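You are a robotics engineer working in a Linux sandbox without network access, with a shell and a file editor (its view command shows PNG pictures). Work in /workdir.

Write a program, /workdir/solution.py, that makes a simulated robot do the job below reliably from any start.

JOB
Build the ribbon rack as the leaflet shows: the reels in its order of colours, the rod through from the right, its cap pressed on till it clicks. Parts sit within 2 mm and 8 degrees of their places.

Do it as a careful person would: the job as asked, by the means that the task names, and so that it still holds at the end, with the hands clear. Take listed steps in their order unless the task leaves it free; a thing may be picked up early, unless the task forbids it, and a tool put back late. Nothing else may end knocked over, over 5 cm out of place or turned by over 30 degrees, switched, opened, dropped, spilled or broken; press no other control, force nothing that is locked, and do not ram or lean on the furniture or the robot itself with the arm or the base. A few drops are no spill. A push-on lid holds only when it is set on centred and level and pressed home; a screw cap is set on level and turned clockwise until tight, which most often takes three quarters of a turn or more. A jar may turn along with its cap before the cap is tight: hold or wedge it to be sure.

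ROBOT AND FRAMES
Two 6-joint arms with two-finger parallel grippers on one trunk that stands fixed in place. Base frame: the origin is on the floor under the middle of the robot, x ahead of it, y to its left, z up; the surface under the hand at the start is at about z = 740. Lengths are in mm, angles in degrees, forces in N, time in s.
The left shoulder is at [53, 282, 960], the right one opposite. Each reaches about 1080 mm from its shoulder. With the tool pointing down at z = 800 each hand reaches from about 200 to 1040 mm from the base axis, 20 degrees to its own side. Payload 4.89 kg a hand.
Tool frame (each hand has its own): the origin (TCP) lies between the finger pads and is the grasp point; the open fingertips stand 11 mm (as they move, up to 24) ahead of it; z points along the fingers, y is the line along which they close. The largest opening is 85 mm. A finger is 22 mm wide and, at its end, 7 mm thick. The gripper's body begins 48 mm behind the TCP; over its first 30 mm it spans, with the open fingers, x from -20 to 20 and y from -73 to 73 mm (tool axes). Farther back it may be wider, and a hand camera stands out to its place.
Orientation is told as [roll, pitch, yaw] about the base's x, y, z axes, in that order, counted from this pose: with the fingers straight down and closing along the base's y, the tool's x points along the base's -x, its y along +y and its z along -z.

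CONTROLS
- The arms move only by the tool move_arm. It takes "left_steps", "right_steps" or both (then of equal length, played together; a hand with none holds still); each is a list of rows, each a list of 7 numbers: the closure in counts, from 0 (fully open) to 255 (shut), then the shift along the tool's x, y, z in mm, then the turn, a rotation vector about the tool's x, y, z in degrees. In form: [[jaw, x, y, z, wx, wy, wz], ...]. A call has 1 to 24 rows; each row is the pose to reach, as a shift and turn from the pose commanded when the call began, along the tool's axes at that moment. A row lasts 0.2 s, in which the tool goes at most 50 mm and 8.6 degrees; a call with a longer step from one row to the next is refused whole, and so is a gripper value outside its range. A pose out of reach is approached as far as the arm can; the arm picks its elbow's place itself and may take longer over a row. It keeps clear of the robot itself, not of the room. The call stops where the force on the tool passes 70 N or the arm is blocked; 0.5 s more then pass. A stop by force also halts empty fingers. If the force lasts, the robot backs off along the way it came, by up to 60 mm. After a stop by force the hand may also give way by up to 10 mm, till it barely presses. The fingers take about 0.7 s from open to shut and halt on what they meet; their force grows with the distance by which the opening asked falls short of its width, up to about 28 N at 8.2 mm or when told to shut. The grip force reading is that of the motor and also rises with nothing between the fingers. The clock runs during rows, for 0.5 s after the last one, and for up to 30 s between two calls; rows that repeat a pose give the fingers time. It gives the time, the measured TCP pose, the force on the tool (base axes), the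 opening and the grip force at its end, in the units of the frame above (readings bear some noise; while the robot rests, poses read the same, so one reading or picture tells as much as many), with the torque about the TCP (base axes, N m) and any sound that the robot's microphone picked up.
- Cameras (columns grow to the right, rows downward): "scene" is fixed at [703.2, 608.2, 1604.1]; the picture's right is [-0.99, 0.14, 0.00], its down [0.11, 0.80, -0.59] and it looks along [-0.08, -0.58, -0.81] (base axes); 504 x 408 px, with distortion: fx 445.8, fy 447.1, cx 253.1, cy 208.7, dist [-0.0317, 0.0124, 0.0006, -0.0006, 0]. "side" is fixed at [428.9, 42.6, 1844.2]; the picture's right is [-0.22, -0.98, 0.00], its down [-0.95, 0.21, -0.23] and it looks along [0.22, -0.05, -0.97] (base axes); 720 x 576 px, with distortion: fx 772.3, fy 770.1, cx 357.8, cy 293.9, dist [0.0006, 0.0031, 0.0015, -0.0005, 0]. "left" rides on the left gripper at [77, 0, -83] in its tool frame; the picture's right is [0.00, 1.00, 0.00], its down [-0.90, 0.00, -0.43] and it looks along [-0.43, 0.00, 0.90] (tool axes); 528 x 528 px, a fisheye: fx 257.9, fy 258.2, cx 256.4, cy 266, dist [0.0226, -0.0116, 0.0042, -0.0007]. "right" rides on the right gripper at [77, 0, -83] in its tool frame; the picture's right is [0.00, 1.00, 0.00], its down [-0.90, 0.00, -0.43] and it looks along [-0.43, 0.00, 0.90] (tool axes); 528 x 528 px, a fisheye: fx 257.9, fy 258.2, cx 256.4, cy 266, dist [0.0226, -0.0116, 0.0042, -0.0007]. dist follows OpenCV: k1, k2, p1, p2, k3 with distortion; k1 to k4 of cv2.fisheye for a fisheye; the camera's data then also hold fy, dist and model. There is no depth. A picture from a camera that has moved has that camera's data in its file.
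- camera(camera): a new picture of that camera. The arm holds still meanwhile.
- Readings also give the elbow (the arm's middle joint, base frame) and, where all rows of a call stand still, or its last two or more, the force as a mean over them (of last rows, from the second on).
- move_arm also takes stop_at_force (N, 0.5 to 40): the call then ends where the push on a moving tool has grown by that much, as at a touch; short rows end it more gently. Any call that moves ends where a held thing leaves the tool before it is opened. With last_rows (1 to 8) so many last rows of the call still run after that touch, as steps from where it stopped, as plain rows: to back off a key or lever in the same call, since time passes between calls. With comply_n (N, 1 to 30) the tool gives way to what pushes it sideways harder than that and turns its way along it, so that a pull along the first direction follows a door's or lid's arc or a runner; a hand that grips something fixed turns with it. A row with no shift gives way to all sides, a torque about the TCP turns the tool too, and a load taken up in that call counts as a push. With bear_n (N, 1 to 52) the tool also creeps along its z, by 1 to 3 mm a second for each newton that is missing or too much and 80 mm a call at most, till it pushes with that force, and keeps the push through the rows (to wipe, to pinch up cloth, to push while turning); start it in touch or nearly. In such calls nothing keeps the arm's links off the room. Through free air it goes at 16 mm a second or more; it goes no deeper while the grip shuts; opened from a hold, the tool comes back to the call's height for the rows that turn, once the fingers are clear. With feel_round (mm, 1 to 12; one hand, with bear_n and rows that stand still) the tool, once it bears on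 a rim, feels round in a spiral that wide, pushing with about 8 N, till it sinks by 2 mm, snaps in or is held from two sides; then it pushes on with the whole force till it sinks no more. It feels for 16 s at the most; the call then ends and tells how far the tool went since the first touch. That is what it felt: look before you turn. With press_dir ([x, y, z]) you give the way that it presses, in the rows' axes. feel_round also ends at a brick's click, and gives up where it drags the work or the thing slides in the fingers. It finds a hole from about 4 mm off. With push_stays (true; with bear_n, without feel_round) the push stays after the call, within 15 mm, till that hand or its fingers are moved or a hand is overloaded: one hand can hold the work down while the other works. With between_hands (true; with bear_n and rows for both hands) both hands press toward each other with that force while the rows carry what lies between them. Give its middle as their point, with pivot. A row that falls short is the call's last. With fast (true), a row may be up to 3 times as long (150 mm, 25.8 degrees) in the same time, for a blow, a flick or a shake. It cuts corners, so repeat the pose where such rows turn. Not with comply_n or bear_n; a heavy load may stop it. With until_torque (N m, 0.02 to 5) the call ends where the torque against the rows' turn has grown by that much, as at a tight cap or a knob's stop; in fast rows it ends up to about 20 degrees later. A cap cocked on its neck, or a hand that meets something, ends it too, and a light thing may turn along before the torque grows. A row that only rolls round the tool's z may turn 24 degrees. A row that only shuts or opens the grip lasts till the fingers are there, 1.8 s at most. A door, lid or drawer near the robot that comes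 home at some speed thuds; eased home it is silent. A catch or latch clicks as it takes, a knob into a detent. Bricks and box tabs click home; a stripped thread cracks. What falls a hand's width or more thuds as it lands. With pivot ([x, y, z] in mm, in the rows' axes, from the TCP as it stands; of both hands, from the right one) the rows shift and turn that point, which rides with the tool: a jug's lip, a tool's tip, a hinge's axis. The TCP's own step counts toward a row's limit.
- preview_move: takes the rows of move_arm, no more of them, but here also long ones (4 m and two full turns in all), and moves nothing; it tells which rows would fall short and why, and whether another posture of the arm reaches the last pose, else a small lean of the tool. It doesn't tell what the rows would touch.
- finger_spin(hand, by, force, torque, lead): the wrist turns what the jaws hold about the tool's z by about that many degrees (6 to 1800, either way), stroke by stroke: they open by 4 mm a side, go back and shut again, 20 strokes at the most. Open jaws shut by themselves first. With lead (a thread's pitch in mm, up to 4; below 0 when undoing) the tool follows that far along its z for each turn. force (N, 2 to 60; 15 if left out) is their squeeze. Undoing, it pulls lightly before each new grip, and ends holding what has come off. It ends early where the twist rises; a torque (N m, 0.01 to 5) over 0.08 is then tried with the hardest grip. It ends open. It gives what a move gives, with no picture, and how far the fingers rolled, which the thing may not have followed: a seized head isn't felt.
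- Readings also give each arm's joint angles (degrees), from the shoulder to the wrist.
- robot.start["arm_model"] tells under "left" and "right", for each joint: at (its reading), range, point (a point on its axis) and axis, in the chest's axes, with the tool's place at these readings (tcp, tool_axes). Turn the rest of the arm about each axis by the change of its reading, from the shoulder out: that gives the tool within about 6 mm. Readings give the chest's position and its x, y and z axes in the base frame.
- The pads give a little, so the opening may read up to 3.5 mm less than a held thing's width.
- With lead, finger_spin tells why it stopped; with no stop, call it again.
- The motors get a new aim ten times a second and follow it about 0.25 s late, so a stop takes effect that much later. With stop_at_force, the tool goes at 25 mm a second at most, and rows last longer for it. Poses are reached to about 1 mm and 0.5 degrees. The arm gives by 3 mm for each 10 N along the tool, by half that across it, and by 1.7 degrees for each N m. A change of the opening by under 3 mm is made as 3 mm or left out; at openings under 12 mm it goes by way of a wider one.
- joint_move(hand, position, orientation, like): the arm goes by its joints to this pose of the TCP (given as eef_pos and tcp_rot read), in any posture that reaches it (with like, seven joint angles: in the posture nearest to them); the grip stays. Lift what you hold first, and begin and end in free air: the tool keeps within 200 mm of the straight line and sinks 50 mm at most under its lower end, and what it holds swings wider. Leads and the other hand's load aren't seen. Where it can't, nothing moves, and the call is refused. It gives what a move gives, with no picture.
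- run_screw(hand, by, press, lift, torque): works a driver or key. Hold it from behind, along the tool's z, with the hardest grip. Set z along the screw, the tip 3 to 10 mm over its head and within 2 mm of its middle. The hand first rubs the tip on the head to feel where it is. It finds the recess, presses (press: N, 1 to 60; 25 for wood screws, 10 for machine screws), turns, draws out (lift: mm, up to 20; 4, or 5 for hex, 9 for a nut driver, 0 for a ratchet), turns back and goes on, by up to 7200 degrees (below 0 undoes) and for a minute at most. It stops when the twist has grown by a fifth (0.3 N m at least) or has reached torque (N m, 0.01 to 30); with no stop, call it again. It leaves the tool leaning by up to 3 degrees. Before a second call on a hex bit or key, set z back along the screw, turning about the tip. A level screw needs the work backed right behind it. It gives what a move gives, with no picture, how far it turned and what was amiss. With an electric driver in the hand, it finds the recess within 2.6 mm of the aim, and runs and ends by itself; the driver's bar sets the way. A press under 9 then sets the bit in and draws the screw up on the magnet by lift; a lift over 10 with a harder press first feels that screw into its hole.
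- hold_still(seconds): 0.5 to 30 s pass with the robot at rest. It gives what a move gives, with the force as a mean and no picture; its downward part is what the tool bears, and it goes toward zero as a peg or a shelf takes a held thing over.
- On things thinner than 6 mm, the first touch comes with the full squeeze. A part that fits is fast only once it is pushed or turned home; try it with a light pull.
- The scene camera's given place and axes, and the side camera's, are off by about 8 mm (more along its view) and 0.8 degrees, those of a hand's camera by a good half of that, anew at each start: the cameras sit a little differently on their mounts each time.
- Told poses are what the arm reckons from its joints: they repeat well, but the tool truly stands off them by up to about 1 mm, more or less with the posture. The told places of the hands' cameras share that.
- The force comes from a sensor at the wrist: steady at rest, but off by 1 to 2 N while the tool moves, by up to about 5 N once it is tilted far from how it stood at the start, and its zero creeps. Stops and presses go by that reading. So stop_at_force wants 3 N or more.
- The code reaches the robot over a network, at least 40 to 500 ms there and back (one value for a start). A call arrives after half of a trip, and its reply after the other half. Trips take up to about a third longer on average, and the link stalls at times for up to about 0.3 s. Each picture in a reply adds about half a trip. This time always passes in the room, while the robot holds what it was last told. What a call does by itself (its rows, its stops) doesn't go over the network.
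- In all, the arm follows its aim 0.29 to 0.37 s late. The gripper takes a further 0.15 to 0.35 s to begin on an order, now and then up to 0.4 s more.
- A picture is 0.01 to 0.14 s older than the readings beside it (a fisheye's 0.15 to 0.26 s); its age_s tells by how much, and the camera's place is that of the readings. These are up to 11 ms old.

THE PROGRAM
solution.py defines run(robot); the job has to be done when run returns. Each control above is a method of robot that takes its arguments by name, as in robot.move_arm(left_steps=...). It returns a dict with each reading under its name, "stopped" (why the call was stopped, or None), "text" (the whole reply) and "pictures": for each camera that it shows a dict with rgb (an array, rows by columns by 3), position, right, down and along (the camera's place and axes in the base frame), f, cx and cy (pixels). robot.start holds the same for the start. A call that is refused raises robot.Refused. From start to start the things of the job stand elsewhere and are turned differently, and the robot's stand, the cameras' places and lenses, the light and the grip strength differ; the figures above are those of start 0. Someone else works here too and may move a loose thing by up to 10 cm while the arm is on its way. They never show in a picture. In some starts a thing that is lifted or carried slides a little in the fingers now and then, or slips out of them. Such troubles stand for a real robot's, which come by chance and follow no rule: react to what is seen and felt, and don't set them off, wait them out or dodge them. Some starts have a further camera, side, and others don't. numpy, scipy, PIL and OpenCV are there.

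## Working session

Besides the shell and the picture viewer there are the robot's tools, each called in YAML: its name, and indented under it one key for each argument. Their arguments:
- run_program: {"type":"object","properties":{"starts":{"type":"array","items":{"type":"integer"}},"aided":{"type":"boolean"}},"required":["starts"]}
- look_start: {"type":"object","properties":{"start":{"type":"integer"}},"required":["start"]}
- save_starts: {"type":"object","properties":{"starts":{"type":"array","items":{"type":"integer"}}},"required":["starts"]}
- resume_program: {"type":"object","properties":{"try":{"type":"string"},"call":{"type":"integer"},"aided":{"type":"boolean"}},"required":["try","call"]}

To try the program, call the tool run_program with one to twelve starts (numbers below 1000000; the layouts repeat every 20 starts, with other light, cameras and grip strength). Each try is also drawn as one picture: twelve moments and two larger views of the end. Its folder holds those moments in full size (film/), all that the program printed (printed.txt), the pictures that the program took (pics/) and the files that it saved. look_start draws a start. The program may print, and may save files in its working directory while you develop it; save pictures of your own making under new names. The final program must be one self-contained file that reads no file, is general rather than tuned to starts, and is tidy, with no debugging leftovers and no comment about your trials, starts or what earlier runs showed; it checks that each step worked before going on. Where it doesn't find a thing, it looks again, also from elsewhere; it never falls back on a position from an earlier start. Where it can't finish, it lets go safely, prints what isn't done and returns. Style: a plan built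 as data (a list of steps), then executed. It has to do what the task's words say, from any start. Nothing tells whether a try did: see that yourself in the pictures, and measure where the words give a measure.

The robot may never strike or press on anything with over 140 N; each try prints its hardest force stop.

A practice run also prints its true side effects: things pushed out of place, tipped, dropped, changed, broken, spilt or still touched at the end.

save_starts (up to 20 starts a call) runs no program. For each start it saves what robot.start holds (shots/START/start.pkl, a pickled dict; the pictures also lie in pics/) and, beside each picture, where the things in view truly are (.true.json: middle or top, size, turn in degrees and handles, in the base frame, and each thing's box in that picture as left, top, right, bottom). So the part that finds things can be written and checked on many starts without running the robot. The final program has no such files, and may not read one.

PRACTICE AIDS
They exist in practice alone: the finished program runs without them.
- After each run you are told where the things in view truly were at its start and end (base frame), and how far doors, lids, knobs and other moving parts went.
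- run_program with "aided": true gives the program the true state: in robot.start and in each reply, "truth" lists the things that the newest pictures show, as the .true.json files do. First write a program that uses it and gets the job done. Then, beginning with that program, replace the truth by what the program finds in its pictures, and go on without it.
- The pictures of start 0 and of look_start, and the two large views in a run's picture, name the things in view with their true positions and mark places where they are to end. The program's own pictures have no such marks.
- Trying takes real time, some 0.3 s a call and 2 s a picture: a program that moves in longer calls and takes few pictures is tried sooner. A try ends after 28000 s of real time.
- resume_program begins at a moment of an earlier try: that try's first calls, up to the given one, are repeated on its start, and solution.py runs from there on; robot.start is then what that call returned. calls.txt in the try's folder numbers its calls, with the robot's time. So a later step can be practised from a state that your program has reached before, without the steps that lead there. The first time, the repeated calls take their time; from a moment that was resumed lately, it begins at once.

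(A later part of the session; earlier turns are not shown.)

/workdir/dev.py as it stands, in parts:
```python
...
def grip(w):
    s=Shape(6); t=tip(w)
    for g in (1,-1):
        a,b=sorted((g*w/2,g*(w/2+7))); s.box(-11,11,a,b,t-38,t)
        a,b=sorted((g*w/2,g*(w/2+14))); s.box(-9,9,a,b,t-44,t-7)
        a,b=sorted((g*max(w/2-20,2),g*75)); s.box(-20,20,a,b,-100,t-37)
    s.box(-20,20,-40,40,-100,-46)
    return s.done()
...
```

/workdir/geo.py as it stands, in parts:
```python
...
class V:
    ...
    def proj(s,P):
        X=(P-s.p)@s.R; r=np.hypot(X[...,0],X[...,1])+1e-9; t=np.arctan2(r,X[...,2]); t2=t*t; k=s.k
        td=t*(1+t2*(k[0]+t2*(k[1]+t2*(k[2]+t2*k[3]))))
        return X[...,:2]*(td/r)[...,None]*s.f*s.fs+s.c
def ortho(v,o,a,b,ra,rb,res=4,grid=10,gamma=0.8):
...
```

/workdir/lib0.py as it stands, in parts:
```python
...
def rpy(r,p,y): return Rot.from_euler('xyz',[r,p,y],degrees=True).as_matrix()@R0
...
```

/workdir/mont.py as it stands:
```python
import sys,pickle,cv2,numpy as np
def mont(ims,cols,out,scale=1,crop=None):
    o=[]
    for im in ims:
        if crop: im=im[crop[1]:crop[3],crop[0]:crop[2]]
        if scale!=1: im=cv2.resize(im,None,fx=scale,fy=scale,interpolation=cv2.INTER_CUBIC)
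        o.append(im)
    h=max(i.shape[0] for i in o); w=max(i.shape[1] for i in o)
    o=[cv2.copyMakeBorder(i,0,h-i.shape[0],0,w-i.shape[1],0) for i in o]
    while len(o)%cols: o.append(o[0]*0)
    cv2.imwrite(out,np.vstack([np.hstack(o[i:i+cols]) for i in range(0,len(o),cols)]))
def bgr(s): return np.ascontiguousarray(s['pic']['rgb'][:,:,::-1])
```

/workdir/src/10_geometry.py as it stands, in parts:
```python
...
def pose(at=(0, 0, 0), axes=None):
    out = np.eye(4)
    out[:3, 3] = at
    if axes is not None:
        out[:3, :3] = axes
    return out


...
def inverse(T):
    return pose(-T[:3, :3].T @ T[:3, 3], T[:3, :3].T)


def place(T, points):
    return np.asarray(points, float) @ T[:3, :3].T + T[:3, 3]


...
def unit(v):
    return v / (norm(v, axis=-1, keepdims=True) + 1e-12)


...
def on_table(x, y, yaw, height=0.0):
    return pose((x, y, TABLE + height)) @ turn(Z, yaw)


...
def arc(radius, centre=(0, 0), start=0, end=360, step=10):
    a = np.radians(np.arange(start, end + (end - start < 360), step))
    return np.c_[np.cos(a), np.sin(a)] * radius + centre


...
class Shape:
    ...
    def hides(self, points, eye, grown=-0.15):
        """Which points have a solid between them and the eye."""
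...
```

View /workdir/v/a.png

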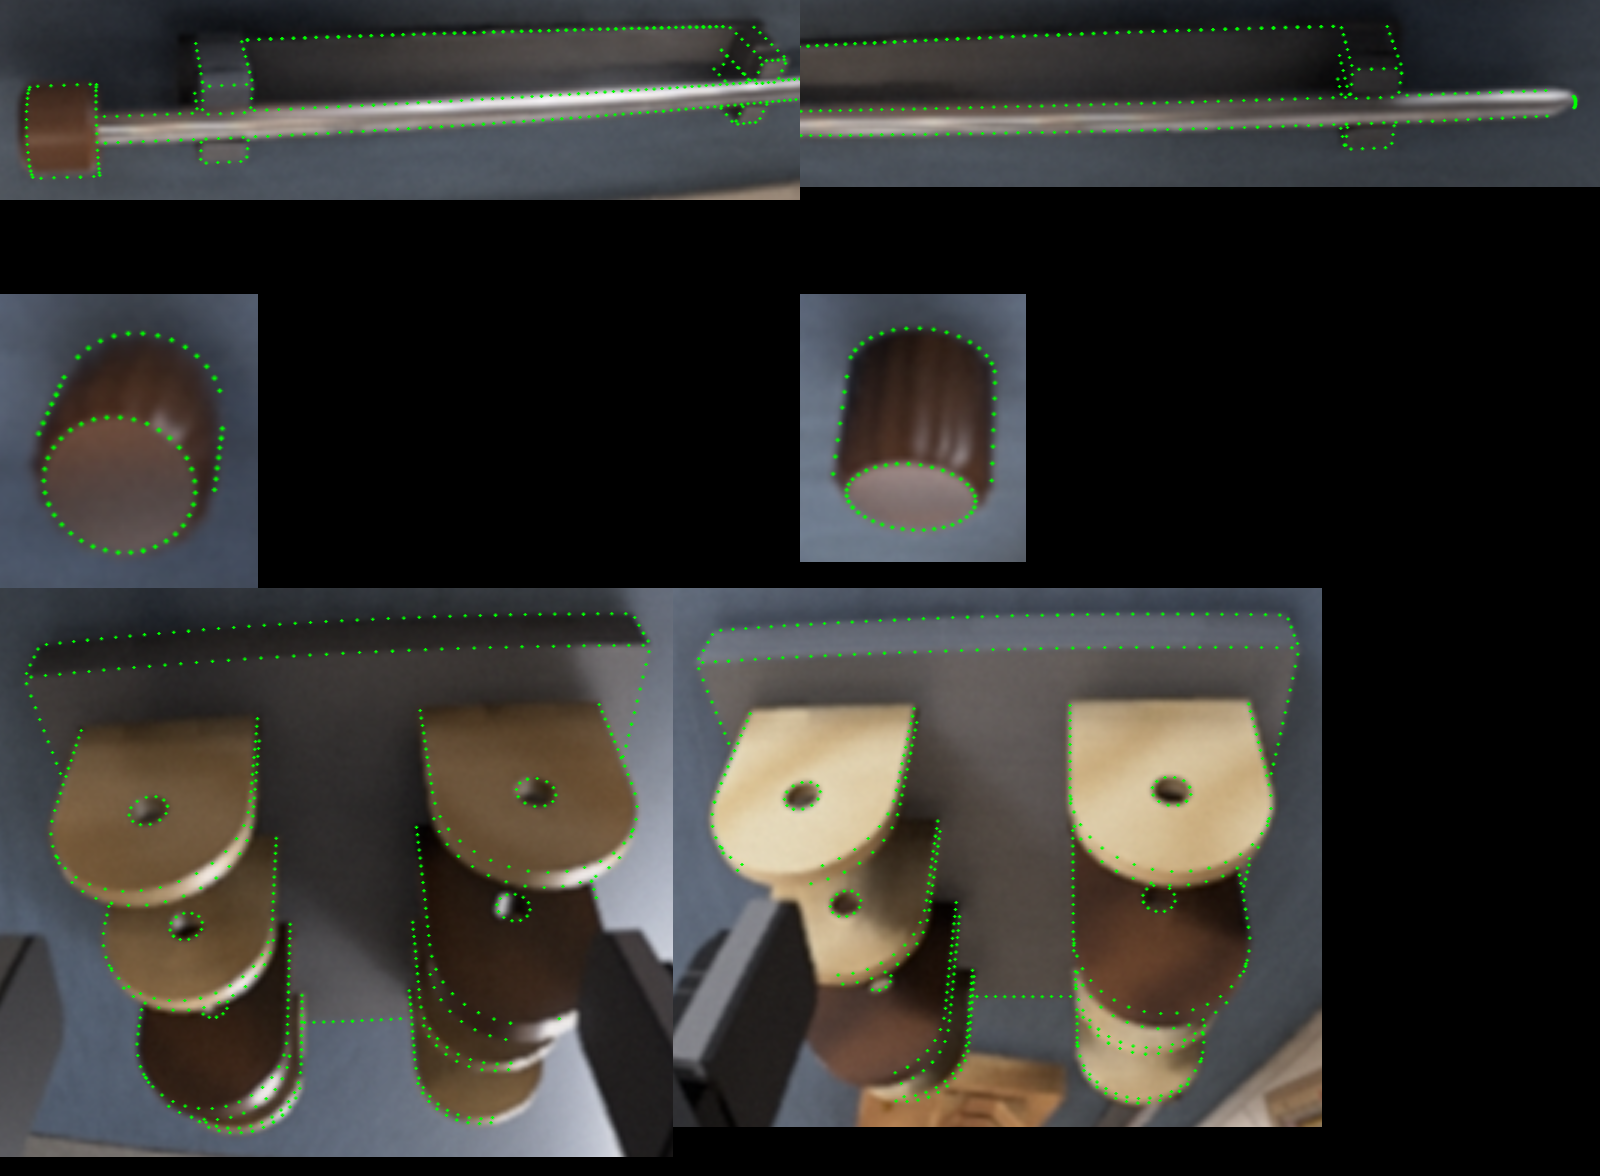

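```bash
cd /workdir
cat > t1.py <<'EOF'
from dev import *
o=[]
for s in (4,9,11,13,17,5):
    d=pickle.load(open(f'shots/{s}/start.pkl','rb'))
    ims=[]
    for c in('left','right'):
        v=V({'pic':d['pictures'][c],'cam':c})
        ims.append(ortho(v,[0,0,740],-Y,X,(-800,800),(100,1200),.47,grid=100,gamma=1))
    m=int((800-(d['left_eef_pos'][1]+d['right_eef_pos'][1])/2)*.47)
    o.append(np.hstack([ims[0][:,:m],ims[1][:,m:]]))
mont(o,2,'v/a.png')
EOF
python3 t1.py
```

```text
(no output)
```

View /workdir/v/a.png

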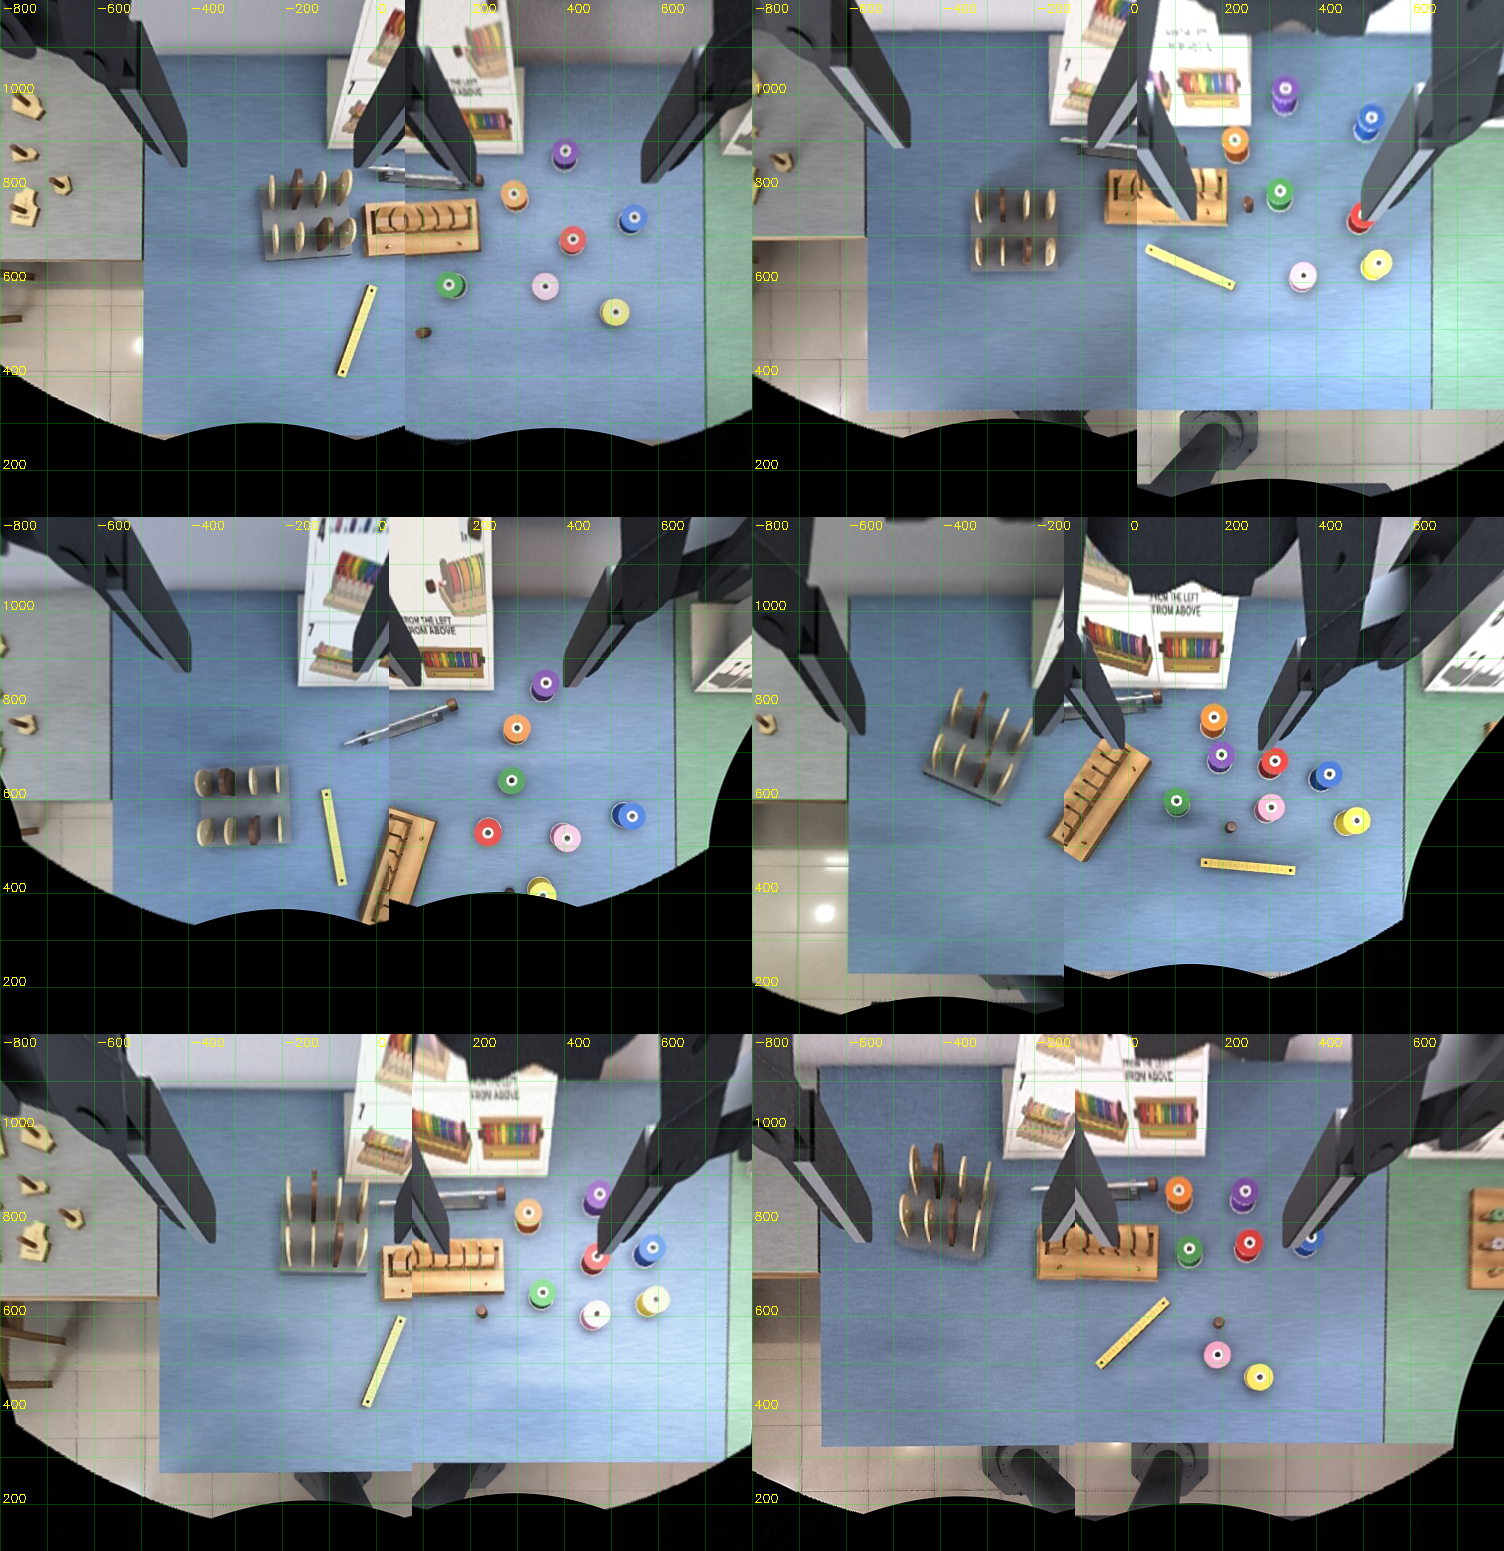

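```bash
cd /workdir; cat > t2.py <<'EOF'
from dev import *
def ray(p,uv):
    K=np.array([[p['f'],0,p['cx']],[0,p['fy'],p['cy']],[0,0,1]])
    x=cv2.undistortPoints(np.array([[uv]],float),K,np.array(p['dist']))[0,0]
    return np.array(p['position']),unit(x[0]*p['right']+x[1]*p['down']+p['along'])
def hit(p,uv,ax,val):
    o,d=ray(p,uv); return o+d*(val-o[ax])/d[ax]
def S(s): return pickle.load(open(f'shots/{s}/start.pkl','rb'))['pictures']['side']
for s,bl,br,tl,tr,extra in ((0,(188,200),(457,144),(120,13),None,[]),(5,(195,330),(341,196),(100,190),(278,62),[(128,133),(136,143)]),(17,None,(503,308),None,(600,163),[]),(13,(438,197),(540,322),(524,65),(671,162),[(560,70),(558,88)]),(2,None,(453,291),None,(501,176),[])):
    p=S(s); a=hit(p,br,2,740); print(s,'br',a,end=' ')
    if bl: b=hit(p,bl,2,740); print('bl',b,end=' ')
    if tl: print('tl',hit(p,tl,1,b[1])-b,end=' ')
    if tr: print('tr',hit(p,tr,1,a[1])-a,end=' ')
    print()
# sill: intersect the planes through its front edge seen in two layouts (relative to the leaflet foot)
def plane(s,br,e1,e2):
    p=S(s); a=hit(p,br,2,740); o,d1=ray(p,e1); _,d2=ray(p,e2); n=np.cross(d1,d2); return n[[0,2]],n[[0,2]]@(o-a)[[0,2]]
A=[plane(5,(341,196),(128,133),(300,20)),plane(4,(394,450),(652,310),(440,570)),plane(13,(540,322),(560,70),(719,130)),plane(2,(453,291),(408,122),(719,232))]
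print(np.linalg.lstsq(np.array([a[0] for a in A]),np.array([a[1] for a in A]),rcond=None)[:2])
EOF
python3 t2.py
```

```text
0 br [ 879.19 -215.58  740.  ] bl [880.11 203.93 740.  ] tl [146.27   0.   268.9 ] 
5 br [ 933.75 -160.87  740.  ] bl [933.03 257.71 740.  ] tl [150.76  -0.   262.95] tr [142.8   0.  263.7] 
17 br [ 895.76 -347.98  740.  ] tr [153.2    0.   257.49] 
13 br [ 841.39 -208.48  740.  ] bl [832.93 200.26 740.  ] tl [149.18   0.   258.06] tr [145.94   0.   257.82] 
2 br [ 849.55 -205.99  740.  ] tr [135.34   0.   256.38] 
(array([152.86, 355.83]), array([87.62]))
```

```bash
cd /workdir
cat > t3.py <<'EOF'
from dev import *
import json,glob
from dev import grip
def truth(s):
    return json.load(open(f'shots/{s}/pics/000_side.true.json'))['things']
names='red orange yellow green blue purple pink'.split(); D={}
sw=[]
for s in range(20):
    d=pickle.load(open(f'shots/{s}/start.pkl','rb')); T=truth(s)
    for c in('left','right'):
        v=V({'pic':d['pictures'][c],'cam':c}); im=v.rgb.astype(float)
        tool=pose(d[c+'_eef_pos'],rpy(*d[c+'_tcp_rot'])); ti=inverse(tool); G=grip(85)
        def samp(P):
            P=np.array(P,float); uv=v.proj(P); ok=(norm(uv-v.c,axis=1)<225)&~G.hides(place(ti,P),place(ti,v.p),4)
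            uv=uv[ok].round().astype(int); return im[uv[:,1],uv[:,0]]
        g=np.array([(x,y,740) for x in range(350,820,15) for y in range(-480,480,15)])
        tab=samp(g); ref=np.median(tab,0); row={'table':ref}
        reels=[t for t in T if t['name']=='ribbon reel']
        if len(reels)==7:
            for n,t in zip(names,reels):
                q=samp(np.c_[arc(19,t['centre'][:2],step=20),np.full(18,762)])
                if len(q)>14: row[n]=np.median(q,0)
        for t in T:
            if t['name']=='rack base':
                q=samp(place(on_table(*t['centre'][:2],t['yaw']),[(u,-30,20) for u in range(-110,110,8)]))
                if len(q)>10: row['base']=np.median(q,0)
            if t['name'] in('divider','end cheek') and c=='left':
                A=on_table(*t['centre'][:2],t['yaw'])
                if abs(unit(place(inverse(A),v.p))[0])>.25:
                    q=samp(place(A,[(0,y,z) for y in(-12,0,12) for z in(25,35,58)]))
                    if len(q)>6: D.setdefault(t['name'],[]).append((np.median(q,0),ref)); row[t['name']]=np.median(q,0)
        for k,x in row.items(): D.setdefault(k,[]).append((x,ref))
        sw.append([row.get(k,np.zeros(3)) for k in['table']+names+['base','divider','end cheek']])
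cv2.imwrite('v/a.png',cv2.resize(np.array(sw).transpose(1,0,2)[:,:,::-1].astype(np.uint8),None,fx=24,fy=24,interpolation=0))
for k,x in D.items():
    x=np.array(x); L=np.log((x[:,0]+4)/(x[:,1]+4)) if k!='table' else np.log(x[:,0]/128)
    f=np.c_[L[:,0]-L[:,2],L[:,1]-(L[:,0]+L[:,2])/2,L.mean(1)]
    print(k.ljust(9),len(x),'r-b',np.percentile(f[:,0],[0,10,50,90,100]),'g',np.percentile(f[:,1],[0,10,50,90,100]),'l',np.percentile(f[:,2],[0,50,100]))
EOF
python3 t3.py
```

```text
table     40 r-b [-0.46 -0.35 -0.28 -0.17 -0.15] g [-0.04 -0.03 -0.01  0.01  0.04] l [-0.31  0.18  0.49]
green     24 r-b [0.03 0.11 0.21 0.28 0.31] g [0.18 0.38 0.46 0.54 0.56] l [-0.32 -0.18  0.08]
base      37 r-b [0.33 0.64 0.85 0.94 1.01] g [0.02 0.04 0.07 0.09 0.15] l [-0.03  0.12  0.3 ]
red       16 r-b [0.45 0.88 1.15 1.31 1.52] g [-0.53 -0.49 -0.42 -0.3  -0.17] l [-0.38 -0.2   0.17]
orange    23 r-b [0.44 0.6  0.99 1.55 1.83] g [-0.11 -0.09  0.05  0.13  0.17] l [-0.11  0.05  0.21]
yellow    19 r-b [0.19 0.36 0.61 0.97 1.34] g [0.04 0.06 0.21 0.33 0.43] l [0.16 0.29 0.39]
purple    11 r-b [-0.01 -0.    0.02  0.07  0.08] g [-0.55 -0.55 -0.47 -0.17 -0.07] l [-0.38 -0.1   0.02]
pink      20 r-b [0.17 0.23 0.34 0.49 0.5 ] g [-0.27 -0.24 -0.13 -0.02  0.03] l [0.13 0.33 0.51]
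blue      12 r-b [-0.69 -0.61 -0.49 -0.3  -0.11] g [-0.08 -0.07 -0.04 -0.01  0.  ] l [-0.26 -0.06  0.06]
divider   33 r-b [0.37 0.52 0.65 0.72 0.76] g [-0.02  0.01  0.05  0.07  0.07] l [-0.78 -0.44 -0.03]
end cheek 6 r-b [0.58 0.58 0.63 0.73 0.73] g [-0.09 -0.09 -0.05 -0.04 -0.04] l [-1.14 -0.92 -0.87]
```

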